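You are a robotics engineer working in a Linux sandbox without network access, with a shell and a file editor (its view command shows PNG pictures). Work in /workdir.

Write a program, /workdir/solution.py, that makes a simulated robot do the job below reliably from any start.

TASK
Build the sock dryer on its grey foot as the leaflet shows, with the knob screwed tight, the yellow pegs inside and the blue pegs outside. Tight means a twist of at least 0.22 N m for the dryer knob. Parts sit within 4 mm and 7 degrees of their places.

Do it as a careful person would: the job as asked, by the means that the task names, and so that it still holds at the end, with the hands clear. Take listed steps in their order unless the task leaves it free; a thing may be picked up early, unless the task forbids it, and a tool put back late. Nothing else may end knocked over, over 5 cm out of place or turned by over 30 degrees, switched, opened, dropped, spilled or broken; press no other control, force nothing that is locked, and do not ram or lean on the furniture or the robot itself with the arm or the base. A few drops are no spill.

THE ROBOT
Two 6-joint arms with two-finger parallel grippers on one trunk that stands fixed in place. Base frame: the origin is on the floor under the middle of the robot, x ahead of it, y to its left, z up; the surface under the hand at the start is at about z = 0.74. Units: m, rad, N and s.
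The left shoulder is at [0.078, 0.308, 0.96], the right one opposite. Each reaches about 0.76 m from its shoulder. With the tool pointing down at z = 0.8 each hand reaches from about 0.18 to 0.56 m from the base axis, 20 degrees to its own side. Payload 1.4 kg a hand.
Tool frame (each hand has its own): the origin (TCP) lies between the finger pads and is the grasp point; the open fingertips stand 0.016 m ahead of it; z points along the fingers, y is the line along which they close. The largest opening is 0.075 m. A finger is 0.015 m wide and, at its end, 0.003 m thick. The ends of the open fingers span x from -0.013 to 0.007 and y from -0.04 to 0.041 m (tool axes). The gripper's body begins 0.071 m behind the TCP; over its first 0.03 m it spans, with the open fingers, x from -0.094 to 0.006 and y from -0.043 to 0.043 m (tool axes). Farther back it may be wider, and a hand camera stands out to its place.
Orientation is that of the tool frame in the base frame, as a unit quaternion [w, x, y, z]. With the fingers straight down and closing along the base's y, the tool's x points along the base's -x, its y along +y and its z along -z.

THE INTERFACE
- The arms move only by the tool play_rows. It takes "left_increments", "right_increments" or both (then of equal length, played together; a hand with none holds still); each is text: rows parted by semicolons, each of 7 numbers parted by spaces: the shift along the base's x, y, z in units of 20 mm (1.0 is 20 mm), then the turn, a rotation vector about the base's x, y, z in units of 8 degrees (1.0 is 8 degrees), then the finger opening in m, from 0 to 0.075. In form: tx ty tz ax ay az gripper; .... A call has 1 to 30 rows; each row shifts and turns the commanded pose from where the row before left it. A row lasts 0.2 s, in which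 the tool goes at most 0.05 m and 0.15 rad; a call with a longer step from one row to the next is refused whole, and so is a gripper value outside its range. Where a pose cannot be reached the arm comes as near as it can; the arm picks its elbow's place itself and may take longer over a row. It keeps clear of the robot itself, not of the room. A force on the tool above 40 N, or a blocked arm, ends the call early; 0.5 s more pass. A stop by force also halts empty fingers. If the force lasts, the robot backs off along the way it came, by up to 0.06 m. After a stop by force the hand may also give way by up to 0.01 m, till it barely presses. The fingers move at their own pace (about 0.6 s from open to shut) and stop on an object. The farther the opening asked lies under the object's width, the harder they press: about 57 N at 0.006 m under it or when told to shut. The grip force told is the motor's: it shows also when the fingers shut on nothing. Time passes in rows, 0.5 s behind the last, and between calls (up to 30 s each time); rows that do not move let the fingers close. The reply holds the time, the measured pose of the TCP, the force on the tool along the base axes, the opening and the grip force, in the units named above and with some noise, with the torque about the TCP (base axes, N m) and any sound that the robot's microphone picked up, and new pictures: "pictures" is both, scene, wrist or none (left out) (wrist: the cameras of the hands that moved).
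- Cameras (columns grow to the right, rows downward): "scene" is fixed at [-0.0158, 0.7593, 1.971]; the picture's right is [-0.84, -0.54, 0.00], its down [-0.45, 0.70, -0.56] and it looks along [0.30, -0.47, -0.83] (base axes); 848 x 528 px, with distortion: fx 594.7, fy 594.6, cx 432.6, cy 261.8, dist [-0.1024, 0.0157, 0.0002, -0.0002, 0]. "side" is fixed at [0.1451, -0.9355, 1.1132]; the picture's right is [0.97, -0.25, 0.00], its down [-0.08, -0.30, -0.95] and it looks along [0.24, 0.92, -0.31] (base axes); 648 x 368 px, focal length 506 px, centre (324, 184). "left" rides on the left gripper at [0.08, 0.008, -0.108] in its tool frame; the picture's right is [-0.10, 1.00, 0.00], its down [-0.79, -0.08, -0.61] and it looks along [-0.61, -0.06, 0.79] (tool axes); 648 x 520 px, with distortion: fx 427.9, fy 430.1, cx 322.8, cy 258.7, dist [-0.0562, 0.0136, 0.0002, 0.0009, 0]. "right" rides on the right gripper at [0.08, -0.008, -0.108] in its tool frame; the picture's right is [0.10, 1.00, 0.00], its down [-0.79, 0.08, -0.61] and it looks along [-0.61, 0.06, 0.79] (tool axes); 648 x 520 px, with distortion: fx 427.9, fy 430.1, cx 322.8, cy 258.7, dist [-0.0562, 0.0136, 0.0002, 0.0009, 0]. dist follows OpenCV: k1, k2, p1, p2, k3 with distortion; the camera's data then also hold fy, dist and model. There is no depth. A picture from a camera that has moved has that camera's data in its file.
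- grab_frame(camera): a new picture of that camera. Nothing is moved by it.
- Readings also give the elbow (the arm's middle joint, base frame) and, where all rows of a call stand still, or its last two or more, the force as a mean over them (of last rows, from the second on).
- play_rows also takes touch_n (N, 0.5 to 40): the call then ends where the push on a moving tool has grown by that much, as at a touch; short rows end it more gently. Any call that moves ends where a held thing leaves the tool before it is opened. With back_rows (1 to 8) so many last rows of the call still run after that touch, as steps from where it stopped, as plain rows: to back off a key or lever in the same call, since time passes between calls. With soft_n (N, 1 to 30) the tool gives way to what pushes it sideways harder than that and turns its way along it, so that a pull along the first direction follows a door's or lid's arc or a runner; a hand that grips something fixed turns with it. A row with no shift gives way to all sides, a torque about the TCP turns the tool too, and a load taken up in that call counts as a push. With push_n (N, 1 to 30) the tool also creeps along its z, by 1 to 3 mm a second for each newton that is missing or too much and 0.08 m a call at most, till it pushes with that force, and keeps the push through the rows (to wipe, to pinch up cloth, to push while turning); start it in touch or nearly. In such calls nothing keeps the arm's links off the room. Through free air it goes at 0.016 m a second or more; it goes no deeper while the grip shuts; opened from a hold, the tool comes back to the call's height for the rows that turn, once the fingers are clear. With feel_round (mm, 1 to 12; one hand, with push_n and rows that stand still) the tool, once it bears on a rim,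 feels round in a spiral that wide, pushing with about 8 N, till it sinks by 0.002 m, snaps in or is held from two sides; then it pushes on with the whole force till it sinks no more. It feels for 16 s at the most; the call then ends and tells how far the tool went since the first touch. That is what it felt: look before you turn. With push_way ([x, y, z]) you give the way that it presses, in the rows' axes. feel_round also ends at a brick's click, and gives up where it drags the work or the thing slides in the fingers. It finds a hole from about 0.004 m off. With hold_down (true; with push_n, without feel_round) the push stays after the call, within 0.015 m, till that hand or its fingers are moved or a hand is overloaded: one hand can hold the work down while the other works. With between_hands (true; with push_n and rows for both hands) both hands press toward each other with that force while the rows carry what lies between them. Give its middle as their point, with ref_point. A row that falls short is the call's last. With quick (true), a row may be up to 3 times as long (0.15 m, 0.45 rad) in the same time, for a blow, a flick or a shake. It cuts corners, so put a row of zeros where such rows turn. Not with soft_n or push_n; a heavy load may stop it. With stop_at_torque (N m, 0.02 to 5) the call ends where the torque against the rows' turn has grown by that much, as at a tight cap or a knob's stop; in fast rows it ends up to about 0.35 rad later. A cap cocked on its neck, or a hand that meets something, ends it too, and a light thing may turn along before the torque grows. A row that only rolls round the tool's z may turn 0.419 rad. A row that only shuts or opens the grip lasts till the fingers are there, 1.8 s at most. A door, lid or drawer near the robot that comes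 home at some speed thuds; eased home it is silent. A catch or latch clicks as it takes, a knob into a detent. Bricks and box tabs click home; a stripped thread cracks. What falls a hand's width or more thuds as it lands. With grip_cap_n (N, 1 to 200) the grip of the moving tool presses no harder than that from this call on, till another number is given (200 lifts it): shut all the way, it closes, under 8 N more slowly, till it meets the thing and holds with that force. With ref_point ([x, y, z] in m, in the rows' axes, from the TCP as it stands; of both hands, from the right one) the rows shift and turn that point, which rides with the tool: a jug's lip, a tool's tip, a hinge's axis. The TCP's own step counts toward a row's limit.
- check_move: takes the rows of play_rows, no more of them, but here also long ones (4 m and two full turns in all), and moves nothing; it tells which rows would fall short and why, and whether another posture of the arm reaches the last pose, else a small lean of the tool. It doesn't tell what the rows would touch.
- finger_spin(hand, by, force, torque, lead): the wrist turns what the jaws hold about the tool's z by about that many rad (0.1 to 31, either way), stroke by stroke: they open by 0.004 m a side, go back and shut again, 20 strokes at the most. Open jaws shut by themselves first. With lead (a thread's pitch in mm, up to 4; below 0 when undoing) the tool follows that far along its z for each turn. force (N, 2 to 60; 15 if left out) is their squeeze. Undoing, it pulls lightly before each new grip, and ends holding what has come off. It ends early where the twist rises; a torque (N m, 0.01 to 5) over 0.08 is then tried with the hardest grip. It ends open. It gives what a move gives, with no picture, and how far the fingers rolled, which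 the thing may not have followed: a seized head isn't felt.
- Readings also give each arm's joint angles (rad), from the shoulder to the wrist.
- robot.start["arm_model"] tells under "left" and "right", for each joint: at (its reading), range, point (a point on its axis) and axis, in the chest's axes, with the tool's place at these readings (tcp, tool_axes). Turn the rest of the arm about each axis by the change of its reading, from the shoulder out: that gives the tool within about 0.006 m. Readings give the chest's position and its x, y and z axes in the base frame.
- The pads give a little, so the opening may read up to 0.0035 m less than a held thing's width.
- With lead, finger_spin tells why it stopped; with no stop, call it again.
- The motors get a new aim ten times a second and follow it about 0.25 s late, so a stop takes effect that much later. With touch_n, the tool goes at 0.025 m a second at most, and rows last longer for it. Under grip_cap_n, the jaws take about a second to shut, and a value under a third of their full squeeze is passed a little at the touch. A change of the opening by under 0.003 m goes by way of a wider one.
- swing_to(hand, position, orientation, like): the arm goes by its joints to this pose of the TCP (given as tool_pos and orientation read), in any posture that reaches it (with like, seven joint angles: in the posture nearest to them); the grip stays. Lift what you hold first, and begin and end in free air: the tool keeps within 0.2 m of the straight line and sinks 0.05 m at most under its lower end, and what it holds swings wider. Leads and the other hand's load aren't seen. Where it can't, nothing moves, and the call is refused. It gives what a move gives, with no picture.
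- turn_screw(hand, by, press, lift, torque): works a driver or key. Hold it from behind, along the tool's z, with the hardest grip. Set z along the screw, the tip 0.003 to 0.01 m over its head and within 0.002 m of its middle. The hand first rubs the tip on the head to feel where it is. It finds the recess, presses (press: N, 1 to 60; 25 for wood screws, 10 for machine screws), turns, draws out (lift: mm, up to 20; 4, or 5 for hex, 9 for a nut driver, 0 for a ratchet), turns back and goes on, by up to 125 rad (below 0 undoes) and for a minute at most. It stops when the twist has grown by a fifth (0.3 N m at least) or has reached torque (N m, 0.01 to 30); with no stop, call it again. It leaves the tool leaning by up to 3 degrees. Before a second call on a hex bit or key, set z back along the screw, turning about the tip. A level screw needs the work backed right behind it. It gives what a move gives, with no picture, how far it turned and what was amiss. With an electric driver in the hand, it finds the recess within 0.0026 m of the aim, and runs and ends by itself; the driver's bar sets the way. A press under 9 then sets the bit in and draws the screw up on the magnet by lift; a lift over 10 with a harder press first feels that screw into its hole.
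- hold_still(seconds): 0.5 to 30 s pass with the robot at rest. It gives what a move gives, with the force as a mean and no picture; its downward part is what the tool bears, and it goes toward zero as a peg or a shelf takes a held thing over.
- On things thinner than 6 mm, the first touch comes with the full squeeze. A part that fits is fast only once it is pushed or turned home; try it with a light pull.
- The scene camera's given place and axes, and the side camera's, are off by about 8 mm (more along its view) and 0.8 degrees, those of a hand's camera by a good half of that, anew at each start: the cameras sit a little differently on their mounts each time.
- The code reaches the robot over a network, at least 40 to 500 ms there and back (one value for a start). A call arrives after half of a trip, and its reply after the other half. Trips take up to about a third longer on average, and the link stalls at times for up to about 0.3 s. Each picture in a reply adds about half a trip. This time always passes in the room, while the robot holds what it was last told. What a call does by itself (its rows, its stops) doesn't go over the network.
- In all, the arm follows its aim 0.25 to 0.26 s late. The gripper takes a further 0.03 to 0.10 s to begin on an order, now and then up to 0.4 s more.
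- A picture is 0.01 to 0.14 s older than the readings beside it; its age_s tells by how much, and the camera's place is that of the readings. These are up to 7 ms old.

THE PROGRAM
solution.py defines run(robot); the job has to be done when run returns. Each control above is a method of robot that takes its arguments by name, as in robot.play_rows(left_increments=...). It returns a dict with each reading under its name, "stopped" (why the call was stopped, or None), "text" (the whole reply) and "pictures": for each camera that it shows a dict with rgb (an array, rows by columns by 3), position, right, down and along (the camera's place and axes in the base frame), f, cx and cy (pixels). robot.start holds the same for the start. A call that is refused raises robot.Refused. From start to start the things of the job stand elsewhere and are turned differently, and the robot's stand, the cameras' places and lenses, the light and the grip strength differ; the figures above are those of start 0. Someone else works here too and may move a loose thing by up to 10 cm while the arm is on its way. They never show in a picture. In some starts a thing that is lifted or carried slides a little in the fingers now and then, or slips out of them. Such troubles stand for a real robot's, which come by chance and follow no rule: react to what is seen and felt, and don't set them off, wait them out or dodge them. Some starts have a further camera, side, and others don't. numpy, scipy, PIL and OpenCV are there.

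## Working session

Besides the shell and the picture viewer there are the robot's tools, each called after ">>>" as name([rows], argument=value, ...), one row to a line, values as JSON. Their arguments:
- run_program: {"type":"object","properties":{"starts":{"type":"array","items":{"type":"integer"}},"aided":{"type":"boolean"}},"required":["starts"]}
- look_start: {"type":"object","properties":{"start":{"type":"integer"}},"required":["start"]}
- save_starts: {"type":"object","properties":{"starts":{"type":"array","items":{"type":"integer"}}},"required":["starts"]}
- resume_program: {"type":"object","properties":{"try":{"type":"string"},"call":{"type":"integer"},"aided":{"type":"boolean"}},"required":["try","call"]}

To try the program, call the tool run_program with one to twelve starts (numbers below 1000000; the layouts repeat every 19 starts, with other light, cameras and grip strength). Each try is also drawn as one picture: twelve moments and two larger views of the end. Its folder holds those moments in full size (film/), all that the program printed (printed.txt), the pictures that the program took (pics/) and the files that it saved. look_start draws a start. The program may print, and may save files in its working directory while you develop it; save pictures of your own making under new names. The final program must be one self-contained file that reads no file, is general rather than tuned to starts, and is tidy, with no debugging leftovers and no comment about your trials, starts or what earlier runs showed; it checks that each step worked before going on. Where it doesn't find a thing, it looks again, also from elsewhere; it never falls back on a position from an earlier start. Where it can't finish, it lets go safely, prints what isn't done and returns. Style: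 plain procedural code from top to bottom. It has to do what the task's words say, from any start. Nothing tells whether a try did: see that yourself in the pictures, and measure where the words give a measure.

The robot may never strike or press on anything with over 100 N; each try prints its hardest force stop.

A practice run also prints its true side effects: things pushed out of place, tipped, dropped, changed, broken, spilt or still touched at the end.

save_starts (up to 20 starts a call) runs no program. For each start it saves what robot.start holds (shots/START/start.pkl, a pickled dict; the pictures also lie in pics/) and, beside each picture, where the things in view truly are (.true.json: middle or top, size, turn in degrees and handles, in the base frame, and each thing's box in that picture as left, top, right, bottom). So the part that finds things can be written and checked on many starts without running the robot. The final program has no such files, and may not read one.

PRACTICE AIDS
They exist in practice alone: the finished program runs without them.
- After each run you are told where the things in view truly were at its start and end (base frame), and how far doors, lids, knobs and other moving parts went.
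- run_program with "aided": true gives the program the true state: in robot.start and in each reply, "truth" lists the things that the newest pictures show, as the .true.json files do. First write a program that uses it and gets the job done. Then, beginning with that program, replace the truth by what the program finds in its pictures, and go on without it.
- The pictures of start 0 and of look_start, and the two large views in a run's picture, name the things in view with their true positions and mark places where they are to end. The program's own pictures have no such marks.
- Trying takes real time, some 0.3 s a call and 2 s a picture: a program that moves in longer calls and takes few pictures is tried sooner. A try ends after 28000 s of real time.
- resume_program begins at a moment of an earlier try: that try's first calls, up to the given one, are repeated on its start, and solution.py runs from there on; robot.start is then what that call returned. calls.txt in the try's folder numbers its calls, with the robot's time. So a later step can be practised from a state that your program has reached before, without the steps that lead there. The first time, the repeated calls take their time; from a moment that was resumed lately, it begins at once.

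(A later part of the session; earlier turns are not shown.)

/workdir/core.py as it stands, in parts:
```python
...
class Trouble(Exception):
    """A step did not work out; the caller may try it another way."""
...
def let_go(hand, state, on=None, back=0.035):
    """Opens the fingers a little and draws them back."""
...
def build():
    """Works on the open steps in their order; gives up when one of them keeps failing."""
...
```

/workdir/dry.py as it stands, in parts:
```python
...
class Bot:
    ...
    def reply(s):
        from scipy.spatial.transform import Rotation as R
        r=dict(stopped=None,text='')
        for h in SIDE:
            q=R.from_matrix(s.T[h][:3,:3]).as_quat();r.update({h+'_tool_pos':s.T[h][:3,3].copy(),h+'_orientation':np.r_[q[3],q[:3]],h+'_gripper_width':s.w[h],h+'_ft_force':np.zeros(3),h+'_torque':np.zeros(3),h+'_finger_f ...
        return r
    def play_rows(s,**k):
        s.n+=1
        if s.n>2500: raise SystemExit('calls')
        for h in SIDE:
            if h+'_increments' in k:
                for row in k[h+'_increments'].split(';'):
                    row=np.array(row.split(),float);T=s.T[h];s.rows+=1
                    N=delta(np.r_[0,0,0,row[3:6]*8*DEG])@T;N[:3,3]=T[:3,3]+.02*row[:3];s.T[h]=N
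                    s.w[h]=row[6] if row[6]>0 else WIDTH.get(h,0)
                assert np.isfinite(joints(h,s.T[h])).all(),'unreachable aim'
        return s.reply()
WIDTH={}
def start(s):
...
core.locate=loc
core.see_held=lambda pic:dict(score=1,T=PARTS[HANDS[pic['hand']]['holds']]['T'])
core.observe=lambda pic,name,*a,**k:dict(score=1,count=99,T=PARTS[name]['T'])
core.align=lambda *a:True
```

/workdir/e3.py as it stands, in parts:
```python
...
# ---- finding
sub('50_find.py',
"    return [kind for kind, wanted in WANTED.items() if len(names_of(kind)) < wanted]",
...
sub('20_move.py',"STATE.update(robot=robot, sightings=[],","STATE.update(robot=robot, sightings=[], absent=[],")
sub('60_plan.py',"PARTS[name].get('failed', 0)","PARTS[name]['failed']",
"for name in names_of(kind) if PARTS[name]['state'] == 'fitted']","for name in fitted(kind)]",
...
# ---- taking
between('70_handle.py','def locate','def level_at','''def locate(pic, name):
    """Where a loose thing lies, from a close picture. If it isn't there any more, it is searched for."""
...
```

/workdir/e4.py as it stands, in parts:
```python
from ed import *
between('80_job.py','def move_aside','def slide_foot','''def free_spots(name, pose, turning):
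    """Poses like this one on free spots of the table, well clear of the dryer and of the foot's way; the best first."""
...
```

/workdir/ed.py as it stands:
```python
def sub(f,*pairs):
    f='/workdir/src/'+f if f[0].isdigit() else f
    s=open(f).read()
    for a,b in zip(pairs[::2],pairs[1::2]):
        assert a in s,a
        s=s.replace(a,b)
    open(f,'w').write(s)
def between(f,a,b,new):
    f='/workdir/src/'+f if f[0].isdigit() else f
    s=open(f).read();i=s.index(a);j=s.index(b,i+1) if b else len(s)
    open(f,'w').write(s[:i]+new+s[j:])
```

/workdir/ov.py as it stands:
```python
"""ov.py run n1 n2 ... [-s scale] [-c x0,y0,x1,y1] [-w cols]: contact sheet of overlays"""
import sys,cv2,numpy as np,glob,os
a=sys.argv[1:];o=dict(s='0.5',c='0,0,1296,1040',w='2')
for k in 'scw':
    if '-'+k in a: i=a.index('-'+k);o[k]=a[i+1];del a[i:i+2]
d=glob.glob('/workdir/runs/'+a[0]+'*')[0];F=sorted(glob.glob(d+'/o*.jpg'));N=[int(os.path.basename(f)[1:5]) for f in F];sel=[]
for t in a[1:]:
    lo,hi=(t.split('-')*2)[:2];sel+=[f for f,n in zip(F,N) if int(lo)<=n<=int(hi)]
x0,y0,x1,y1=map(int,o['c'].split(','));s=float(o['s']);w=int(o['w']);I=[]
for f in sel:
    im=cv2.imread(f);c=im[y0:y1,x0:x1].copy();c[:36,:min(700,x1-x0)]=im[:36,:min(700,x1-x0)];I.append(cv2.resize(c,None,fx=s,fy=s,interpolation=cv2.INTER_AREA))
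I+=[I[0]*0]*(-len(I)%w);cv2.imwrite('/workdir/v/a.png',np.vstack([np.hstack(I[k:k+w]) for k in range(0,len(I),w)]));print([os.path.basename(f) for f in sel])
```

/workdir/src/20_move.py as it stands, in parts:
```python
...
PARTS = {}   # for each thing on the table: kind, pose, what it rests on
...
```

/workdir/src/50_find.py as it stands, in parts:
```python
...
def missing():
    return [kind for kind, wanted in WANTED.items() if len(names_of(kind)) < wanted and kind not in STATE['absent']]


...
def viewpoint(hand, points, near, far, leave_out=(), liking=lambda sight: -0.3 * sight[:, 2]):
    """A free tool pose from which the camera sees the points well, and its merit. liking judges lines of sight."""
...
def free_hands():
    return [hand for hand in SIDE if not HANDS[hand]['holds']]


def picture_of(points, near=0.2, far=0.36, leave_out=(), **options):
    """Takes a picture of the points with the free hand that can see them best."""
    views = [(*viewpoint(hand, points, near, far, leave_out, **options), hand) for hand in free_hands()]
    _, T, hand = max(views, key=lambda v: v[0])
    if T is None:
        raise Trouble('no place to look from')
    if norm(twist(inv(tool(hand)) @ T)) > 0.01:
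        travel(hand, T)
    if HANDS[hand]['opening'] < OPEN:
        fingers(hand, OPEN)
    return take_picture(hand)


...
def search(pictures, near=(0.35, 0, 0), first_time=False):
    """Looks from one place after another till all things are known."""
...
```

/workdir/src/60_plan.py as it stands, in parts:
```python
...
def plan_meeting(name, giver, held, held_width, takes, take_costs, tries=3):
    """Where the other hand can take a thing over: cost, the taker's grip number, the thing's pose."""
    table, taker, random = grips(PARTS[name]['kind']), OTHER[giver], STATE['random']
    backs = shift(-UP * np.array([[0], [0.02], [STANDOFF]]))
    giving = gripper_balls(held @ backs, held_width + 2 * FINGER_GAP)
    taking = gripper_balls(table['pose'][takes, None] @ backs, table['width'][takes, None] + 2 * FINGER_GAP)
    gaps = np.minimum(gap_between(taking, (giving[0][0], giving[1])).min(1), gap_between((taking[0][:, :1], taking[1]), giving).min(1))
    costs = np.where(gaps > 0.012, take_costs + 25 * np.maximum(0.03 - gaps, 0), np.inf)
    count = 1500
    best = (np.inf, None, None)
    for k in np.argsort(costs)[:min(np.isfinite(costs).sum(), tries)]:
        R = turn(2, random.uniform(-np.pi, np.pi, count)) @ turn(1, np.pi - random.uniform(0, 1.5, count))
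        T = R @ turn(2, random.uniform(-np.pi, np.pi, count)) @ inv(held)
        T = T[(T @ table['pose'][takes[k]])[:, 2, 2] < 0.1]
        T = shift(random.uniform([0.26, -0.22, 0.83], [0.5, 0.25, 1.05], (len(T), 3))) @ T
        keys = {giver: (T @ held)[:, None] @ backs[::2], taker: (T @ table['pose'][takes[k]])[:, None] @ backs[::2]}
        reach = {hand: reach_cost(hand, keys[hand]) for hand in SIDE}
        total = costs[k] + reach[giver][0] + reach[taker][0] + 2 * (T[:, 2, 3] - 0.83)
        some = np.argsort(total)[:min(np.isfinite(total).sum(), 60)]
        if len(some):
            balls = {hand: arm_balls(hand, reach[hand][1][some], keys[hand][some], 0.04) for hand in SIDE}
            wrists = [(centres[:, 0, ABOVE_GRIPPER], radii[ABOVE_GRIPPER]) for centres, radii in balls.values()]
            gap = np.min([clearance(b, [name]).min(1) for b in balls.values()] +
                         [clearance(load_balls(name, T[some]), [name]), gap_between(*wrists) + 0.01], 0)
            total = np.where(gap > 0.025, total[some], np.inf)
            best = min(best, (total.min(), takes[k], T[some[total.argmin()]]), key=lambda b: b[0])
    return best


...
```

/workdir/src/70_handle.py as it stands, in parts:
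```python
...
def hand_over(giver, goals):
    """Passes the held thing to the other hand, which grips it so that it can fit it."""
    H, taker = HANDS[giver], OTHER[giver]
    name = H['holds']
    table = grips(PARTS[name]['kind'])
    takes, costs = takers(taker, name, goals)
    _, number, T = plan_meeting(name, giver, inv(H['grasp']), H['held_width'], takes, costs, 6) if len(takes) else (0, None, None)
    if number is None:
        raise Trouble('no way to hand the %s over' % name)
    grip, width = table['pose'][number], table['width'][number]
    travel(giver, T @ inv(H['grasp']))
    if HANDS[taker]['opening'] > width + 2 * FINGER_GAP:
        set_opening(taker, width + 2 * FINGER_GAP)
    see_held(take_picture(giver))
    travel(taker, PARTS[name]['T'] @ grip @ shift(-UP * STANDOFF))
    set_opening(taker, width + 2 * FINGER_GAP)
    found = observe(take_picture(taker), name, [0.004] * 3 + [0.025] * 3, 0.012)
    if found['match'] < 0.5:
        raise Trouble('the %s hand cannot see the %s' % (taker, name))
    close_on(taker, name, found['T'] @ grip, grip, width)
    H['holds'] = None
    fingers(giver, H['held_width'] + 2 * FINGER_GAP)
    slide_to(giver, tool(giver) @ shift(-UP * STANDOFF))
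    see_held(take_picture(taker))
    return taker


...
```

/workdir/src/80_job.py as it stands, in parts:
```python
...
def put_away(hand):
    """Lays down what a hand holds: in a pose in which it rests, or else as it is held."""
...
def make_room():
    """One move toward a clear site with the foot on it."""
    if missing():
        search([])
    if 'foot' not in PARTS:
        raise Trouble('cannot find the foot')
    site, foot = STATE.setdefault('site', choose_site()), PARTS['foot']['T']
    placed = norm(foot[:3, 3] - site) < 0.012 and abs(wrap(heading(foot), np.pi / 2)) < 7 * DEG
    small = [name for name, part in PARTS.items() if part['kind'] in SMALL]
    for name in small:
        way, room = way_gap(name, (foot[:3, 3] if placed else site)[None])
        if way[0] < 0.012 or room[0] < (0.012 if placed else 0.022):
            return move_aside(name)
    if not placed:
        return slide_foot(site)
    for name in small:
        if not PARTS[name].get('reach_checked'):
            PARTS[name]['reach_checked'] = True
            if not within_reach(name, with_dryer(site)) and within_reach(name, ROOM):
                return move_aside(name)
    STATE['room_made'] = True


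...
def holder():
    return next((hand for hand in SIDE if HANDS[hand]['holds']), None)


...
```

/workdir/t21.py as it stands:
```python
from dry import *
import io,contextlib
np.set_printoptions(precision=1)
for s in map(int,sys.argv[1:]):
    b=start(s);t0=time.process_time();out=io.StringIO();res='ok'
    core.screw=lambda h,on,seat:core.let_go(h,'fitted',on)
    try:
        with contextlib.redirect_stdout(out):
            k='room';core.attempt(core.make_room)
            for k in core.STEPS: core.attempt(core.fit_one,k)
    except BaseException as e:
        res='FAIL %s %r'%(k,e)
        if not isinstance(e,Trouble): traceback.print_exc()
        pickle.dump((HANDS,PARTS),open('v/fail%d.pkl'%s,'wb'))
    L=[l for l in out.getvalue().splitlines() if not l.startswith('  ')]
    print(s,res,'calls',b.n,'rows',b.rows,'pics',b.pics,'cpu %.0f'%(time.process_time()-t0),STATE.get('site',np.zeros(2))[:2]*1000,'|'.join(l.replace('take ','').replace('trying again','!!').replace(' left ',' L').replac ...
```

```bash
cd /workdir && python - <<'EOF'
from ed import *
sub('dry.py',"core.see_held=lambda pic:dict(score=1,","core.seen_offset=lambda *a:np.zeros(3);core.find_dryer=lambda:None;core.lean_on_knob=lambda *a:1;core.search=lambda *a,**k:None\ncore.see_held=lambda pic:dict(score=1,match=1,","dict(score=1,count=99,","dict(score=1,match=1,count=99,",
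"        return s.reply()\nWIDTH","        return dict(s.reply(),stopped='torque' if 'stop_at_torque' in k and s.n%3==0 or 'stop_at_torque' in k and s.n%7==0 else None)\nWIDTH",
"core.align=lambda *a:True","core.align=lambda h,on,pic:on!='foot' or pic['hand']!=h\n_t=core.tighten\ndef tight():\n    WIDTH.update(left=.039,right=.039);_t()\ncore.tighten=tight")
sub('t21.py',"    core.screw=lambda h,on,seat:core.let_go(h,'fitted',on)\n","","""            k='room';core.attempt(core.make_room)
            for k in core.STEPS: core.attempt(core.fit_one,k)""","            k='';core.build()")
EOF
(timeout 550 python t21.py 0 1 2 3 4 > d1.txt 2>&1 &  timeout 550 python t21.py 7 10 11 12 14 > d2.txt 2>&1; wait); cut -c1-420 d1.txt d2.txt
```

```text
0 ok calls 328 rows 2166 pics 116 cpu 30 [290.  20.] aside arm3 L0.5|dish L0.3|post L0.5|hub L0.7|arm0 R0.4|arm2 R0.5|arm1 L1.6|arm3 L3.6|!!: no way to hand the arm3 over|!!: no way to hand the arm3 over|!!: no way to hand the arm3 over|!!: no way to hand the arm3 over|arm3 L3.4|!!: no way to hand the arm3 over|knob L0.9|yellow0 R1.0|yellow1 R1.1|yellow6 R1.3|yellow7 R1.7|blue2 R1.0|blue3 R1.2|blue5 R1.6|blue4 R1.6
1 ok calls 318 rows 2129 pics 113 cpu 55 [290.  20.] aside arm3 L0.5|dish L0.3|post L0.5|hub L0.5|arm2 R0.5|arm0 L0.7|arm1 R1.9|arm3 L1.8|knob L0.9|yellow0 R1.0|yellow1 R1.1|yellow6 R1.4|yellow7 R1.4|blue2 R1.0|blue3 R1.2|blue5 R1.5|blue4 R1.6
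2 ok calls 333 rows 2137 pics 116 cpu 48 [290.  20.] aside arm2 R0.5|aside knob L0.5|dish L0.3|post L0.5|hub L0.5|arm1 R0.7|arm0 R0.8|arm2 R1.8|arm3 R2.4|knob L0.9|yellow0 R1.0|yellow1 R1.1|yellow6 R1.3|yellow7 R1.4|blue2 R1.0|blue3 R1.2|blue4 R1.4|blue5 R1.6
3 ok calls 306 rows 2035 pics 110 cpu 57 [290.   0.] dish L0.3|post L0.2|hub L1.1|arm1 L0.4|arm0 R2.5|arm2 L1.2|arm3 R2.0|knob L0.9|yellow1 R1.0|yellow0 R1.1|yellow6 R1.2|yellow7 R1.3|blue2 R1.0|blue3 R1.2|blue4 R1.4|blue5 R1.4
4 ok calls 346 rows 2316 pics 119 cpu 39 [290.  20.] aside arm1 L0.5|aside arm3 R0.6|dish L0.3|post L0.3|hub L0.7|arm2 R0.5|arm0 R1.3|arm1 L1.8|arm3 R1.4|knob L0.9|yellow0 R1.0|yellow1 R1.1|yellow6 R1.3|yellow7 R1.4|blue2 R1.0|blue3 R1.2|blue4 R1.4|blue5 R1.6
7 ok calls 321 rows 2131 pics 112 cpu 49 [290.  20.] dish L0.3|post L0.5|hub L0.7|arm0 L0.4|arm1 L1.6|arm2 L2.2|aside arm3 R5.7|arm3 R1.4|knob L0.9|yellow1 R1.0|yellow0 R1.1|yellow6 R1.3|yellow7 R1.4|blue2 R1.0|blue3 R1.2|blue4 R1.4|blue5 R1.5
10 ok calls 303 rows 2044 pics 110 cpu 56 [290.  20.] dish L0.3|post L0.2|hub L0.5|arm2 L0.4|arm1 R1.1|arm0 R1.2|arm3 R1.1|knob L0.9|yellow0 R1.0|yellow1 R1.1|yellow6 R1.3|yellow7 R1.4|blue2 R1.0|blue3 R1.2|blue4 R1.4|blue5 R1.5
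11 FAIL  Trouble('gave up on hub 1') calls 86 rows 569 pics 25 cpu 26 [290.  20.] aside hub L0.5|!!: no free way|aside hub L0.5|!!: the hub lies otherwise than thought|aside knob R0.5|!!: the hub slipped out of the Lhand|dish L0.3|post L0.2|!!: no hub at hand|!!: no hub at hand|!!: no hub at hand|!!: no hub at hand|!!: no hub at hand|!!: no hub at hand|!!: no hub at hand|!!: no hub at hand|!!: no hub at hand|!!: no h
12 ok calls 348 rows 2348 pics 120 cpu 42 [290.  20.] aside arm0 R0.6|dish L0.3|!!: no place to look from|!!: no place to look from|post L0.2|hub L0.5|arm2 R0.5|arm0 R1.8|arm1 R1.7|aside arm3 R6.0|arm3 R1.7|knob R0.9|yellow0 R1.0|yellow1 R1.1|yellow6 R1.3|yellow7 R1.4|blue2 R1.0|blue3 R1.2|blue4 R1.4|blue5 R1.5
14 ok calls 349 rows 2339 pics 118 cpu 62 [290.  20.] aside arm0 R0.6|dish L0.3|post L0.2|hub L0.5|arm0 R1.2|arm2 R1.7|arm3 R1.4|aside arm1 R5.4|arm1 R1.4|knob L0.9|yellow0 R1.0|yellow1 R1.1|yellow6 R1.3|yellow7 R1.4|blue2 R1.0|blue3 R1.2|blue4 R1.4|blue5 R1.5
```

```bash
cd /workdir && python - <<'EOF'
from ed import *
sub('80_job.py','''    if missing():
        search([])
    if 'foot' not in PARTS:''','''    if holder():
        return put_away(holder())
    if missing():
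        search([])
    if 'foot' not in PARTS:''')
sub('60_plan.py',"    count = 1500\n    best = (np.inf, None, None)\n    for k in np.argsort(costs)[:min(np.isfinite(costs).sum(), tries)]:","    count = 600 * tries\n    best = (np.inf, None, None)\n    for k in np.argsort(costs)[:min(np.isfinite(costs).sum(), tries)]:")
sub('70_handle.py',"takes, costs, 6) if","takes, costs, 8) if")
sub('50_find.py','''    views = [(*viewpoint(hand, points, near, far, leave_out, **options), hand) for hand in free_hands()]
    _, T, hand = max(views, key=lambda v: v[0])
    if T is None:
        raise Trouble('no place to look from')
''','''    for farther in (0, 0.08, 0.18):
        views = [(*viewpoint(hand, points, near + farther / 2, far + farther, leave_out, **options), hand) for hand in free_hands()]
        _, T, hand = max(views, key=lambda v: v[0])
        if T is not None:
            break
    else:
        raise Trouble('no place to look from')
''')
EOF
python build.py x_dev.py; timeout 300 python t21.py 11 | cut -c1-400
```

```text
2412 lines
11 ok calls 365 rows 2393 pics 121 cpu 86 [290.  20.] aside hub L0.5|!!: no free way|aside hub L0.5|aside knob R0.5|dish L0.3|post L0.2|hub L0.5|arm1 R0.4|arm2 R1.4|arm3 R1.4|aside arm0 R5.6|arm0 R1.4|knob R0.9|yellow0 R1.0|yellow6 R1.1|yellow1 R1.3|yellow7 R1.4|blue2 R1.0|blue3 R1.2|blue4 R1.6|blue5 R1.6
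```

>>> run_program(starts=[38,39,40,41,42,43])

```text
start 38: the program ran to its end; ended at 498 s after 279 calls; force stops 0; side effects: dryer dish is still touched; picture: runs/015_start38/film.png
truly, at the start (base frame, m): dryer foot middle [0.355, -0.033, 0.766], turned 170.0 degrees; drip dish middle [0.382, 0.398, 0.753], turned -97.0 degrees; square post middle [0.536, 0.207, 0.855], turned -96.0 degrees; dryer hub middle [0.607, 0.376, 0.751], turned 139.0 degrees; dryer arm middle [0.357, -0.398, 0.746], turned -96.0 degrees; yellow sock peg middle [0.514, -0.186, 0.788], turned -102.0 degrees; blue sock peg middle [0.561, -0.196, 0.788], turned -102.0 degrees; dryer arm middle [0.491, 0.091, 0.749], turned 71.0 degrees; yellow sock peg middle [0.504, -0.231, 0.788], turned -102.0 degrees; blue sock peg middle [0.551, -0.241, 0.788], turned -102.0 degrees; dryer arm middle [0.307, -0.246, 0.759], turned -89.0 degrees; yellow sock peg middle [0.542, -0.286, 0.788], turned -102.0 degrees; blue sock peg middle [0.495, -0.276, 0.788], turned -102.0 degrees; dryer arm middle [0.373, 0.107, 0.749], turned 69.0 degrees; yellow sock peg middle [0.532, -0.331, 0.788], turned -102.0 degrees; blue sock peg middle [0.485, -0.321, 0.788], turned -102.0 degrees
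truly, at the end (base frame, m): dryer foot middle [0.294, 0.015, 0.766], turned 179.0 degrees; drip dish middle [0.29, 0.013, 0.82], turned -94.0 degrees; square post middle [0.536, 0.207, 0.855], turned -96.0 degrees; dryer hub middle [0.607, 0.376, 0.751], turned 139.0 degrees; dryer arm middle [0.357, -0.398, 0.746], turned -96.0 degrees; yellow sock peg middle [0.514, -0.186, 0.788], turned -102.0 degrees; blue sock peg middle [0.561, -0.196, 0.788], turned -102.0 degrees; dryer arm middle [0.491, 0.091, 0.749], turned 71.0 degrees; yellow sock peg middle [0.504, -0.231, 0.788], turned -102.0 degrees; blue sock peg middle [0.551, -0.241, 0.788], turned -102.0 degrees; dryer arm middle [0.307, -0.246, 0.759], turned -89.0 degrees; yellow sock peg middle [0.542, -0.286, 0.788], turned -102.0 degrees; blue sock peg middle [0.495, -0.276, 0.788], turned -102.0 degrees; dryer arm middle [0.398, 0.186, 0.749], turned 146.0 degrees; yellow sock peg middle [0.532, -0.331, 0.788], turned -102.0 degrees; blue sock peg middle [0.485, -0.321, 0.788], turned -102.0 degrees
ended: Trouble('gave up on dish 1')
step dish 1 calls 279 cpu 119

start 39: the program ran to its end; ended at 583 s after 289 calls; force stops 0; side effects: dryer dish is still touched; picture: runs/015_start39/film.png
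truly, at the start (base frame, m): dryer foot middle [0.344, 0.102, 0.766], turned 12.0 degrees; drip dish middle [0.319, 0.38, 0.753], turned -85.0 degrees; square post middle [0.538, 0.398, 0.855], turned -109.0 degrees; dryer hub middle [0.536, 0.276, 0.751], turned -140.0 degrees; dryer arm middle [0.232, -0.213, 0.759], turned -106.0 degrees; yellow sock peg middle [0.505, -0.101, 0.788], turned -103.0 degrees; blue sock peg middle [0.551, -0.112, 0.788], turned -103.0 degrees; dryer arm middle [0.404, -0.102, 0.749], turned -133.0 degrees; yellow sock peg middle [0.494, -0.146, 0.788], turned -103.0 degrees; blue sock peg middle [0.541, -0.157, 0.788], turned -103.0 degrees; dryer arm middle [0.324, -0.241, 0.759], turned -106.0 degrees; yellow sock peg middle [0.53, -0.202, 0.788], turned -103.0 degrees; blue sock peg middle [0.483, -0.191, 0.788], turned -103.0 degrees; dryer arm middle [0.368, -0.048, 0.749], turned 30.0 degrees; yellow sock peg middle [0.519, -0.247, 0.788], turned -103.0 degrees; blue sock peg middle [0.473, -0.235, 0.788], turned -103.0 degrees
truly, at the end (base frame, m): dryer foot middle [0.29, 0.031, 0.766], turned -3.0 degrees; drip dish middle [0.289, 0.03, 0.817], turned -85.0 degrees; square post middle [0.538, 0.398, 0.855], turned -109.0 degrees; dryer hub middle [0.536, 0.276, 0.751], turned -140.0 degrees; dryer arm middle [0.232, -0.213, 0.759], turned -106.0 degrees; yellow sock peg middle [0.505, -0.101, 0.788], turned -103.0 degrees; blue sock peg middle [0.551, -0.112, 0.788], turned -103.0 degrees; dryer arm middle [0.404, -0.102, 0.749], turned -133.0 degrees; yellow sock peg middle [0.494, -0.146, 0.788], turned -103.0 degrees; blue sock peg middle [0.541, -0.157, 0.788], turned -103.0 degrees; dryer arm middle [0.324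, -0.241, 0.759], turned -106.0 degrees; yellow sock peg middle [0.53, -0.202, 0.788], turned -103.0 degrees; blue sock peg middle [0.483, -0.191, 0.788], turned -103.0 degrees; dryer arm middle [0.385, -0.357, 0.749], turned 0.0 degrees; yellow sock peg middle [0.519, -0.247, 0.788], turned -103.0 degrees; blue sock peg middle [0.473, -0.235, 0.788], turned -103.0 degrees
ended: Trouble('gave up on dish 1')
step dish 1 calls 289 cpu 116

start 40: the program ran to its end; ended at 685 s after 315 calls; force stops 0; side effects: dryer dish is still touched; picture: runs/015_start40/film.png
truly, at the start (base frame, m): dryer foot middle [0.455, 0.058, 0.766], turned 142.0 degrees; drip dish middle [0.318, 0.337, 0.753], turned -94.0 degrees; square post middle [0.539, 0.274, 0.855], turned -75.0 degrees; dryer hub middle [0.501, 0.397, 0.751], turned 36.0 degrees; dryer arm middle [0.22, -0.305, 0.759], turned -86.0 degrees; yellow sock peg middle [0.487, -0.135, 0.788], turned -102.0 degrees; blue sock peg middle [0.534, -0.145, 0.788], turned -102.0 degrees; dryer arm middle [0.268, -0.301, 0.759], turned -86.0 degrees; yellow sock peg middle [0.477, -0.18, 0.788], turned -102.0 degrees; blue sock peg middle [0.524, -0.19, 0.788], turned -102.0 degrees; dryer arm middle [0.257, -0.049, 0.749], turned -162.0 degrees; yellow sock peg middle [0.515, -0.235, 0.788], turned -102.0 degrees; blue sock peg middle [0.468, -0.225, 0.788], turned -102.0 degrees; dryer arm middle [0.285, -0.141, 0.749], turned 167.0 degrees; yellow sock peg middle [0.506, -0.28, 0.788], turned -102.0 degrees; blue sock peg middle [0.459, -0.27, 0.788], turned -102.0 degrees
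truly, at the end (base frame, m): dryer foot middle [0.283, 0.015, 0.766], turned 179.0 degrees; drip dish middle [0.28, 0.014, 0.818], turned 150.0 degrees; square post middle [0.539, 0.274, 0.855], turned -75.0 degrees; dryer hub middle [0.501, 0.397, 0.751], turned 36.0 degrees; dryer arm middle [0.22, -0.305, 0.759], turned -86.0 degrees; yellow sock peg middle [0.487, -0.135, 0.788], turned -102.0 degrees; blue sock peg middle [0.534, -0.145, 0.788], turned -102.0 degrees; dryer arm middle [0.268, -0.301, 0.759], turned -86.0 degrees; yellow sock peg middle [0.477, -0.18, 0.788], turned -102.0 degrees; blue sock peg middle [0.524, -0.19, 0.788], turned -102.0 degrees; dryer arm middle [0.393, -0.399, 0.749], turned -166.0 degrees; yellow sock peg middle [0.515, -0.235, 0.788], turned -102.0 degrees; blue sock peg middle [0.468, -0.225, 0.788], turned -102.0 degrees; dryer arm middle [0.285, -0.141, 0.749], turned 167.0 degrees; yellow sock peg middle [0.506, -0.28, 0.788], turned -102.0 degrees; blue sock peg middle [0.459, -0.27, 0.788], turned -102.0 degrees
ended: Trouble('gave up on dish 1')
step dish 1 calls 315 cpu 116

start 41: the program ran to its end; ended at 1088 s after 688 calls; force stops 0; side effects: dryer hub is still touched; picture: runs/015_start41/film.png
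truly, at the start (base frame, m): dryer foot middle [0.319, 0.019, 0.766], turned 94.0 degrees; drip dish middle [0.269, 0.45, 0.753], turned -95.0 degrees; square post middle [0.475, 0.347, 0.855], turned -111.0 degrees; dryer hub middle [0.654, 0.347, 0.751], turned 57.0 degrees; dryer arm middle [0.2, -0.202, 0.759], turned -74.0 degrees; yellow sock peg middle [0.429, -0.114, 0.788], turned -95.0 degrees; blue sock peg middle [0.477, -0.118, 0.788], turned -95.0 degrees; dryer arm middle [0.246, -0.188, 0.759], turned -74.0 degrees; yellow sock peg middle [0.424, -0.16, 0.788], turned -95.0 degrees; blue sock peg middle [0.472, -0.164, 0.788], turned -95.0 degrees; dryer arm middle [0.386, 0.171, 0.749], turned 32.0 degrees; yellow sock peg middle [0.468, -0.21, 0.788], turned -95.0 degrees; blue sock peg middle [0.42, -0.205, 0.788], turned -95.0 degrees; dryer arm middle [0.424, -0.346, 0.749], turned 169.0 degrees; yellow sock peg middle [0.464, -0.256, 0.788], turned -95.0 degrees; blue sock peg middle [0.416, -0.251, 0.788], turned -95.0 degrees
truly, at the end (base frame, m): dryer foot middle [0.294, 0.004, 0.766], turned 92.0 degrees; drip dish middle [0.294, 0.004, 0.771], turned -91.0 degrees; square post middle [0.291, -0.025, 0.797], turned -177.0 degrees; dryer hub middle [0.293, 0.0, 0.998], turned -88.0 degrees; dryer arm middle [0.2, -0.202, 0.759], turned -74.0 degrees; yellow sock peg middle [0.429, -0.114, 0.788], turned -95.0 degrees; blue sock peg middle [0.477, -0.118, 0.788], turned -95.0 degrees; dryer arm middle [0.246, -0.188, 0.759], turned -74.0 degrees; yellow sock peg middle [0.424, -0.16, 0.788], turned -95.0 degrees; blue sock peg middle [0.472, -0.164, 0.788], turned -95.0 degrees; dryer arm middle [0.386, 0.171, 0.749], turned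 32.0 degrees; yellow sock peg middle [0.468, -0.21, 0.788], turned -95.0 degrees; blue sock peg middle [0.42, -0.205, 0.788], turned -95.0 degrees; dryer arm middle [0.424, -0.346, 0.749], turned 169.0 degrees; yellow sock peg middle [0.464, -0.256, 0.788], turned -95.0 degrees; blue sock peg middle [0.416, -0.251, 0.788], turned -95.0 degrees
ended: Trouble('gave up on hub 1')
step hub 1 calls 688 cpu 170

start 42: the program ran to its end; ended at 708 s after 329 calls; force stops 0; side effects: dryer dish is still touched; picture: runs/015_start42/film.png
truly, at the start (base frame, m): dryer foot middle [0.4, 0.062, 0.766], turned -10.0 degrees; drip dish middle [0.265, 0.402, 0.753], turned -94.0 degrees; square post middle [0.516, 0.271, 0.855], turned -62.0 degrees; dryer hub middle [0.592, 0.373, 0.751], turned -64.0 degrees; dryer arm middle [0.256, -0.421, 0.749], turned -4.0 degrees; yellow sock peg middle [0.413, -0.113, 0.788], turned -75.0 degrees; blue sock peg middle [0.46, -0.101, 0.788], turned -75.0 degrees; dryer arm middle [0.227, -0.078, 0.749], turned 80.0 degrees; yellow sock peg middle [0.425, -0.158, 0.788], turned -75.0 degrees; blue sock peg middle [0.472, -0.145, 0.788], turned -75.0 degrees; dryer arm middle [0.292, -0.256, 0.759], turned -88.0 degrees; yellow sock peg middle [0.484, -0.189, 0.788], turned -75.0 degrees; blue sock peg middle [0.437, -0.202, 0.788], turned -75.0 degrees; dryer arm middle [0.304, -0.118, 0.749], turned 71.0 degrees; yellow sock peg middle [0.496, -0.234, 0.788], turned -75.0 degrees; blue sock peg middle [0.449, -0.246, 0.788], turned -75.0 degrees
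truly, at the end (base frame, m): dryer foot middle [0.283, 0.02, 0.766], turned -1.0 degrees; drip dish middle [0.281, 0.018, 0.82], turned -94.0 degrees; square post middle [0.516, 0.271, 0.855], turned -62.0 degrees; dryer hub middle [0.592, 0.373, 0.751], turned -64.0 degrees; dryer arm middle [0.256, -0.421, 0.749], turned -4.0 degrees; yellow sock peg middle [0.413, -0.113, 0.788], turned -75.0 degrees; blue sock peg middle [0.46, -0.101, 0.788], turned -75.0 degrees; dryer arm middle [0.405, 0.237, 0.749], turned 104.0 degrees; yellow sock peg middle [0.425, -0.158, 0.788], turned -75.0 degrees; blue sock peg middle [0.472, -0.145, 0.788], turned -75.0 degrees; dryer arm middle [0.292, -0.256, 0.759], turned -88.0 degrees; yellow sock peg middle [0.484, -0.189, 0.788], turned -75.0 degrees; blue sock peg middle [0.437, -0.202, 0.788], turned -75.0 degrees; dryer arm middle [0.372, -0.398, 0.749], turned 89.0 degrees; yellow sock peg middle [0.496, -0.234, 0.788], turned -75.0 degrees; blue sock peg middle [0.449, -0.246, 0.788], turned -75.0 degrees
ended: Trouble('gave up on dish 1')
step dish 1 calls 329 cpu 120

start 43: the program ran to its end; ended at 508 s after 302 calls; force stops 0; side effects: dryer dish is still touched; picture: runs/015_start43/film.png
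truly, at the start (base frame, m): dryer foot middle [0.344, 0.152, 0.766], turned -94.0 degrees; drip dish middle [0.331, 0.475, 0.753], turned -88.0 degrees; square post middle [0.534, 0.363, 0.855], turned -94.0 degrees; dryer hub middle [0.531, 0.488, 0.751], turned -86.0 degrees; dryer arm middle [0.204, 0.209, 0.749], turned 15.0 degrees; yellow sock peg middle [0.434, -0.032, 0.788], turned -102.0 degrees; blue sock peg middle [0.481, -0.042, 0.788], turned -102.0 degrees; dryer arm middle [0.23, -0.041, 0.749], turned 16.0 degrees; yellow sock peg middle [0.425, -0.077, 0.788], turned -102.0 degrees; blue sock peg middle [0.472, -0.087, 0.788], turned -102.0 degrees; dryer arm middle [0.26, -0.171, 0.759], turned -104.0 degrees; yellow sock peg middle [0.462, -0.132, 0.788], turned -102.0 degrees; blue sock peg middle [0.415, -0.123, 0.788], turned -102.0 degrees; dryer arm middle [0.307, -0.183, 0.759], turned -104.0 degrees; yellow sock peg middle [0.453, -0.177, 0.788], turned -102.0 degrees; blue sock peg middle [0.406, -0.168, 0.788], turned -102.0 degrees
truly, at the end (base frame, m): dryer foot middle [0.291, 0.035, 0.766], turned -91.0 degrees; drip dish middle [0.292, 0.033, 0.82], turned 15.0 degrees; square post middle [0.534, 0.363, 0.855], turned -94.0 degrees; dryer hub middle [0.531, 0.488, 0.751], turned -86.0 degrees; dryer arm middle [0.204, 0.209, 0.749], turned 15.0 degrees; yellow sock peg middle [0.434, -0.032, 0.788], turned -102.0 degrees; blue sock peg middle [0.481, -0.042, 0.788], turned -102.0 degrees; dryer arm middle [0.276, -0.296, 0.749], turned 7.0 degrees; yellow sock peg middle [0.425, -0.077, 0.788], turned -102.0 degrees; blue sock peg middle [0.472, -0.087, 0.788], turned -102.0 degrees; dryer arm middle [0.26, -0.171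, 0.759], turned -104.0 degrees; yellow sock peg middle [0.462, -0.132, 0.788], turned -102.0 degrees; blue sock peg middle [0.415, -0.123, 0.788], turned -102.0 degrees; dryer arm middle [0.307, -0.183, 0.759], turned -104.0 degrees; yellow sock peg middle [0.453, -0.177, 0.788], turned -102.0 degrees; blue sock peg middle [0.406, -0.168, 0.788], turned -102.0 degrees
ended: Trouble('gave up on dish 1')
step dish 1 calls 302 cpu 117
```

```bash
cd /workdir; head -20 runs/015_start38/log.txt | cut -c1-200; echo; head -70 runs/015_start41/log.txt | cut -c1-160
```

```text
== step the foot call 15 pics 12 cpu 24
aside arm3 left 0.5
== step dish 1 call 51 pics 17 cpu 28
take dish left 0.3
    align l 94 0 n0 trying again: cannot see the dryer
    align l 95 12 n1     align r 95 77 n53 [-0.2  2.4  0.4 -0.2  0.3 -0. ]
    align l 96 82 n16     align r 94 59 n27 [-0.1  0.5 -0.1 -0.  -0.  -0. ]
  peck dish l 0 [ 0.3 -0.2 36.9] [ 0.5 -0.1 32.8]
    align l 97 79 n14     align r 94 63 n28 [ 0.1  0.9 -0.  -0.   0.1 -0.1]
  peck dish l 1 [-0.2  0.6 36.3] [ 0.6 -1.2 33.1]
    align l 96 67 n13     align r 92 71 n34 [-0.   0.5 -0.2 -0.   0.1 -0. ]
  peck dish l 2 [-0.9 -0.2 35.8] [-2.1  0.5 33.3]
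    align l 95 99 n9     align r 92 65 n28 [ 0.1  0.3 -0.2  0.   0.1  0. ]
  peck dish l 3 [ 0.4  0.7 37.7] [ 1.3 -0.9 33.1]
    align l 95 94 n10     align r 96 72 n35 [-0.   0.4  0.1 -0.   0.  -0.1]
  peck dish l 4 [-1.3 -0.6 36.4] [-2.4  0.9 33.3]
    align l 96 93 n8     align r 93 69 n35 [-0.   0.2 -0.1 -0.1  0.   0. ]
  peck dish l 5 [ 0.4 -1.2 36.3] [ 0.  -0.4 33.1]
    align l 95 62 n6     align r 90 71 n30 [ 0.1  0.  -0.   0.   0.   0. ]
  peck dish l 6 [-0.8  2.  36.3] [-0.1  0.8 33.4]

== step the foot call 17 pics 13 cpu 31
== step dish 1 call 38 pics 15 cpu 34
take dish left 0.3
    align l 93 0 n0     align r 100 0 n0     align r 100 0 n0 trying again: cannot see the dryer
    align l 91 100 n10     align r 75 78 n69 [ 0.2  2.  -0.7 -0.5  0.5  0. ]
    align l 90 87 n13     align r 95 80 n67 [ 1.   0.6  0.2 -0.1 -0.  -0.3]
  peck dish l 0 [ 0.1  0.3 36.3] [ 0.5  0.5 35.3]
    align l 90 99 n10     align r 95 79 n51 [-0.3  0.4  0.2 -0.   0.1 -0.1]
  peck dish l 1 [-0.2 -0.1 36.4] [-0.6 -1.  35.2]
    align l 89 100 n10     align r 89 78 n50 [-0.2  0.1 -0.  -0.   0.1 -0.1]
  peck dish l 2 [-0.3 -0.2 36.5] [-0.2 -0.8 35.3]
    align l 90 99 n9     align r 93 76 n51 [-0.1  0.1  0.2  0.   0.   0. ]
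  peck dish l 3 [ 1. -0. 36.] [ 1.1  0.2 35.3]
    align l 89 83 n13     align r 91 78 n64 [-0.2  0.3 -0.1 -0.  -0.   0.1]
  peck dish l 4 [-1.  -0.7 36.4] [-1.1 -0.7 35.2]
    align l 91 51 n3     align r 93 77 n54 [ 0.   0.1  0.1  0.  -0.   0. ]
  peck dish l 5 [ 1.3 -1.4 36. ] [ 2.  -1.3 35.6]
    align l 90 100 n10     align r 91 81 n57 [-0.1  0.1 -0.1 -0.   0.   0. ]
  peck dish l 6 [-0.5  2.  37.9] [-0.3  1.7 35.5]
    align l 91 94 n8     align r 92 77 n52 [ 0.   0.1 -0.1  0.  -0.   0. ]
  peck dish l 7 [-1.6 -2.1 35.6] [-0.9 -2.3 23.8]
  push 0 [ 0.8 -1.3  2.7] [-0.2, -1.5, 3.5]
  push 3 [ 1.1 -1.1  2.4] [0.3, -3.4, 6.3]
    align l 87 92 n47 [ 0.3 -2.1  0.6  0.   0.1  0.1]
  home [1.1 0.1 0.4]
    check dish 94 92 [ 0.6  0.2 -1.   0.6 -0.4 -0. ]
== step post 1 call 131 pics 42 cpu 56
take post left 0.2
    align l 78 0 n0     align r 94 96 n45 [ 0.9  6.3  3.3 -0.1  0.2  0.4]
    align l 79 0 n0     align r 91 74 n34 [ 0.3 -2.1 -1.8  0.3 -0.   0.2]
  peck post l 0 [-0.2 -1.4 39.6] [ 0.5 -1.1 33.8]
    align l 81 0 n0     align r 95 72 n33 [ 0.  -0.4 -0.8 -0.1 -0.1  0. ]
  peck post l 1 [ 0.1  0.9 38.5] [ 0.9 -3.1 36.2]
    align l 84 0 n0     align r 86 80 n33 [ 0.1  1.2  1.  -0.  -0.1 -0.3]
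  peck post l 2 [-1.8  1.1 37.5] [ 0.3 -1.4 35.3]
    align l 90 0 n0     align r 94 83 n17     align r 91 79 n16   peck post l 3 [-0.1  0.1 38.6] [ 1.1 -1.3 34.9]
    align l 93 0 n0     align r 96 79 n19 [-0.5  1.6 -1.5  0.1  0.2 -0.1]
  peck post l 4 [-1.8 -0.9 39. ] [-1.4 -0.8 37.9]
    align l 94 0 n0     align r 63 88 n35 [ 0.2  0.  -0.1 -0.   0.  -0.1]
  peck post l 5 [ 0.3 -1.3 38.4] [ 1.8 -1.5 37.7]
    align l 93 0 n0     align r 61 80 n37 [-0.2 -0.2 -0.1 -0.   0.   0. ]
  peck post l 6 [-0.8  1.5 38.7] [ 0.5  1.  26.2]
  push 0 [ 0.9 -0.1  5.1] [1.6, -0.8, 6.8]
  push 3 [ 0.3 -0.4  4.8] [0.8, -0.4, 8.5]
  push 6 [0.6 0.2 4.8] [1.6, -0.6, 11.6]
  push 9 [0.2 0.6 4.4] [-0.2, 0.4, 12.5]
  push 12 [0.3 1.2 3.8] [-1.4, 1.3, 14.4]
    align l 91 83 n24 [ 0.6 -0.9  0.3  0.3  0.2 -0.1]
  home [ 0.3 -1.8  3.7]
  push 0 [-0.3 -0.5  4.4] [-1.8, 2.1, 2.1]
  push 3 [-0.1 -0.4  4.1] [-1.4, 1.5, 5.7]
  push 6 [-0.3  0.6  3.7] [0.1, 0.1, 10.6]
  push 9 [-0.5  0.7  3.5] [-0.2, 0.5, 13.1]
  push 12 [-0.3  1.4  3.1] [-1.4, 1.7, 15.0]
    align l 91 70 n25 [ 0.1 -0.7  0.2  0.2 -0.   0. ]
  home [ 0.2 -1.5  3.6]
    align l 93 0 n0     align r 66 80 n38 [-0.7 -0.9  0.9 -0.2  0.2 -0.2]
  peck post l 7 [-1.1 -2.7 39.3] [-0.9 -1.6 37.5]
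trying again: the post does not go in
    align l 92 0 n0     align r 64 97 n45 [ 0.9 -0.8 -1.2 -0.1 -0.   0.1]
    align l 94 0 n0     align r 95 74 n32 [-1.2  1.6 -3.5  0.2 -0.   0.4]
  peck post l 0 [-0.1  0.5 38.9] [-0.3  0.7 27.6]
  push 0 [-0.1  0.   8.1] [0.8, -3.2, 9.1]
  push 3 [-0.5 -0.1  8.1] [0.0, 0.5, 7.9]
  push 6 [-0.1  0.9  7.8] [-1.9, 0.0, 8.5]
  push 9 [-0.2  1.1  7.1] [-1.2, -1.2, 13.1]
  push 12 [-0.9  0.9  6.7] [0.5, 0.1, 15.9]
    align l 89 85 n17   home [-0.  -1.3  7.5]
  push 0 [0.1 0.4 7.9] [1.2, -1.0, 9.5]
  push 3 [-0.7  0.4  7.7] [-1.3, 0.2, 7.2]
```

```bash
cd /workdir && n=$(grep -m1 "== step dish" runs/015_start38/log.txt | awk '{print $6}'); echo $n; python ov.py 015_start38 $n-$((n+22)) -s 0.38 -w 4
```

```text
51
['o0051.jpg', 'o0054.jpg', 'o0061.jpg', 'o0063.jpg', 'o0064.jpg', 'o0065.jpg', 'o0066.jpg', 'o0068.jpg', 'o0070.jpg', 'o0071.jpg', 'o0073.jpg']
```

View /workdir/v/a.png

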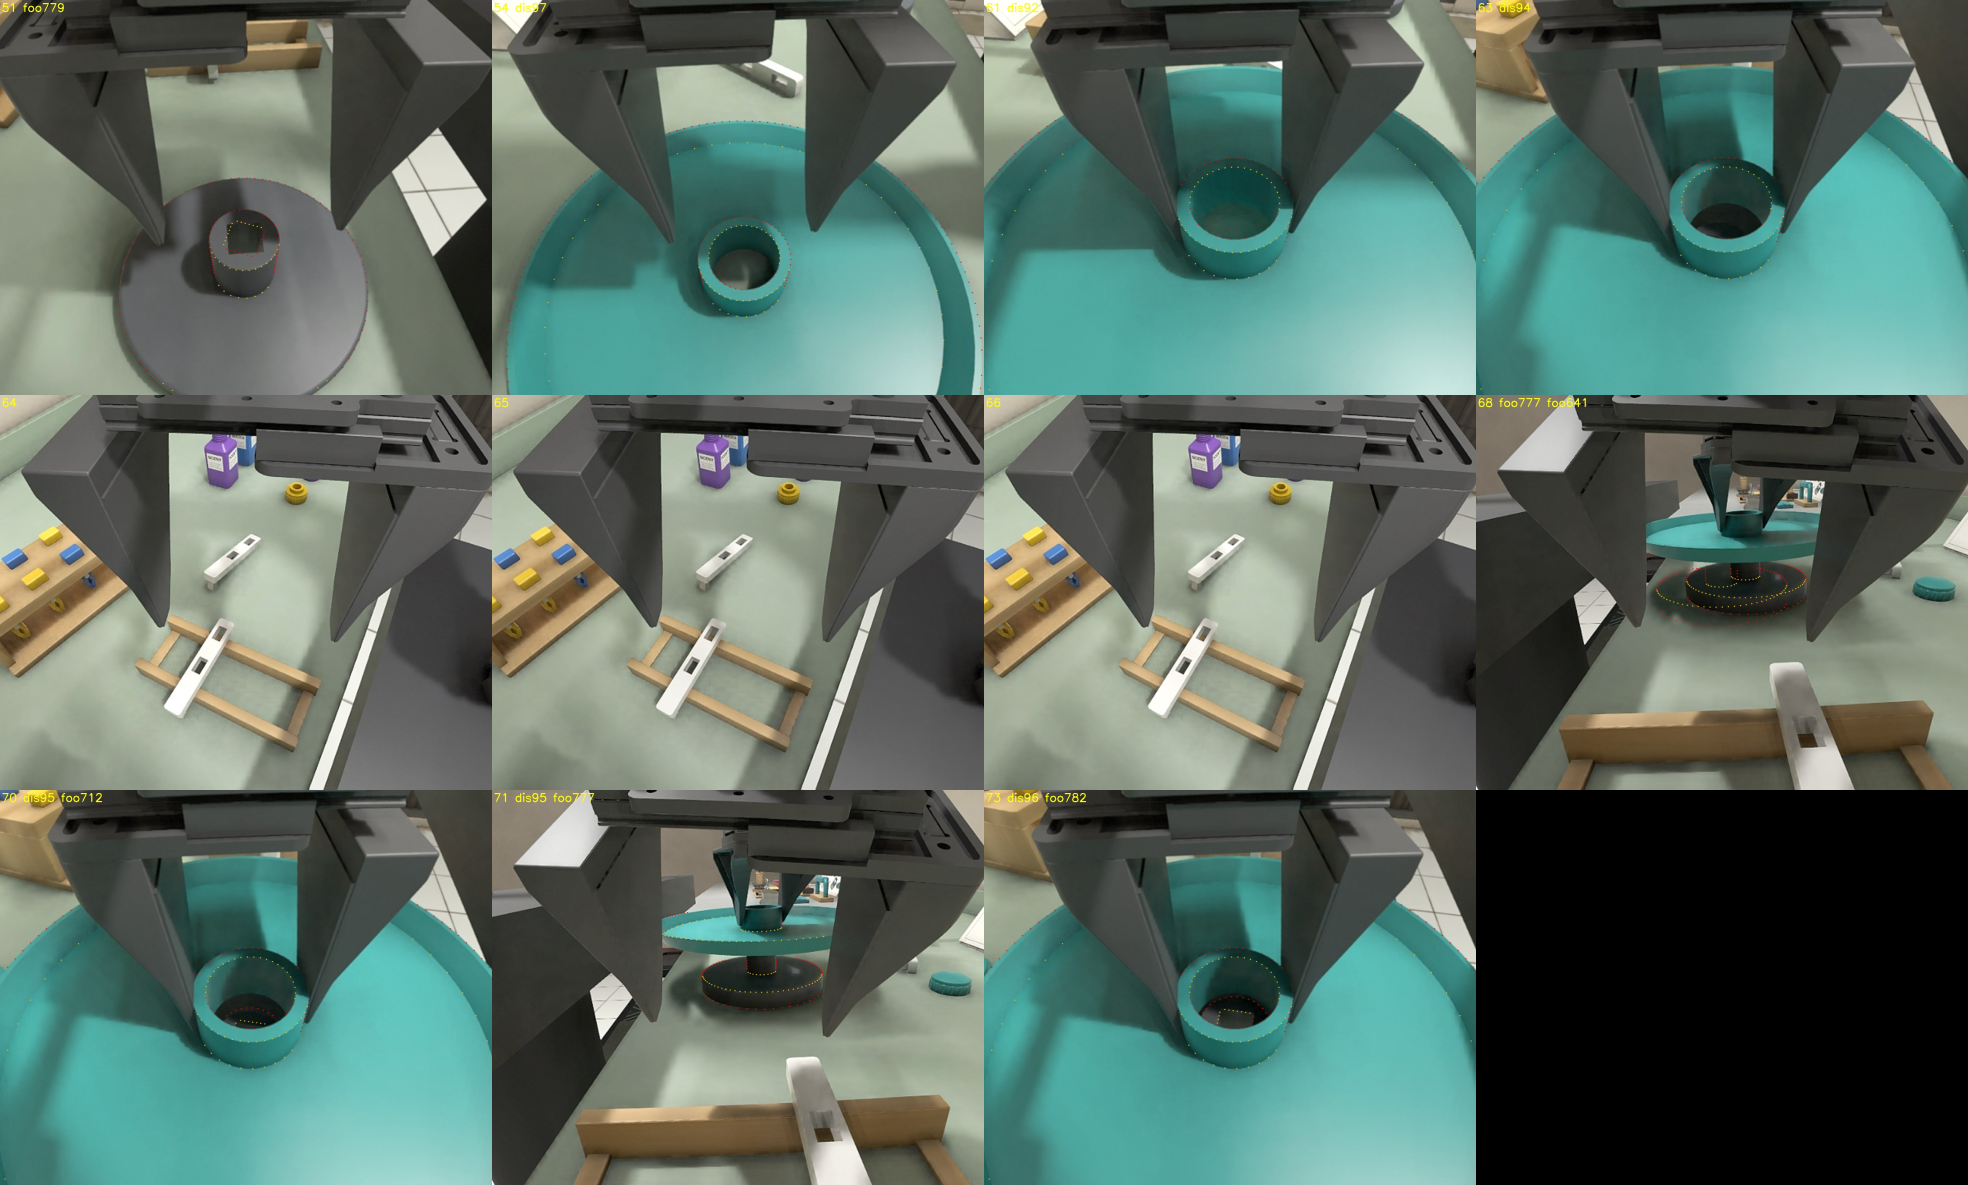

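```bash
cd /workdir && tail -n +71 runs/015_start41/log.txt | grep -v "^  push [369]\|align" | cut -c1-170 | head -60; grep -h "peck dish" runs/015_start{38,39,40,42,43}/log.txt | sed 's/.*peck//' | awk '{print $NF}' | tr -d ']' | tr '\n' ' '; grep -h "trying" runs/015_start39/log.txt | sed 's/.*trying//' | uniq -c
```

```text
  push 12 [-0.7  1.1  7. ] [-0.5, 0.5, 16.7]
  peck post l 1 [ 1.4 -2.1 42.7] [ 1.6 -2.3 41.9]
  peck post l 2 [ 1.6 -2.3 43.1] [ 1.9 -2.9 42.5]
  peck post l 3 [ 2.5 -2.5 42.5] [ 2.5 -3.5 41.9]
  peck post l 4 [ 1.7 -2.6 42.8] [ 2.  -3.6 42.2]
  peck post l 5 [ 2.9 -3.7 40.7] [ 3.3 -3.7 40. ]
  peck post l 6 [ 2.3 -3.3 40.6] [ 2.5 -2.8 39.8]
  peck post l 7 [ 1.3 -2.5 41.2] [ 1.2 -3.2 40.4]
trying again: the post does not go in
  peck post l 0 [ 0.1 -3.8 39.6] [ 0.8 -4.1 38.7]
  peck post l 1 [ 0.4 -1.8 39.8] [ 0.4 -2.2 38.9]
  peck post l 2 [-0.5 -1.  39.6] [-0.5 -1.  38.6]
  peck post l 3 [-0.  -0.7 39.9] [-0.  -0.1 39.1]
  peck post l 4 [-0.4  0.2 39.5] [-1.5 -1.1 38.6]
  peck post l 5 [-0.2  0.1 39.4] [-0.2  0.1 38.6]
  peck post l 6 [-0.3  1.1 39.2] [-0.3  0.7 38.7]
  peck post l 7 [-1.2  0.1 39.6] [-0.9 -0.2 39. ]
trying again: the post does not go in
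  peck post l 0 [-14.4  21.6  40.3] [-12.6   7.9  38.3]
  peck post l 1 [-11.4  14.6  38. ] [-9.7 -5.7 35.4]
  peck post l 2 [-8.6  8.  37.2] [ -6.7 -12.4  34.5]
  peck post l 3 [-4.1  0.7 38.6] [ -1.9 -10.2  36.6]
  push 0 [  4.7 -30.1  21.8] [-1.5, 0.7, 9.8]
== step hub 1 call 496 pics 121 cpu 85
take hub left 1.3
take hub left 0.5
take hub left 0.5
take hub left 0.5
Traceback (most recent call last):
  File "solution.py", line 2475, in run
    build()
    ~~~~~^^
  File "solution.py", line 2402, in build
    raise Trouble('gave up on ' + name)
<run_path>.Trouble: gave up on hub 1

ended: Trouble('gave up on hub 1')
step hub 1 calls 688 cpu 170
32.8 33.1 33.3 33.1 33.3 33.1 33.4 33.1 33.8 33.5 33.6 33.5 33.6  33.6 34.1 33.4 33.6 33.6 33.7 33.8 33.9 33.8 33.5 32.5 32.6 32.9 32.5 32.5 32.7 33.1 32.8 32.3 32.6 32.4 32.7 32.8 32.8 32.5        1  again: cannot see the dryer
      1  again: the dish does not go in
     11  again: cannot see the dryer
```

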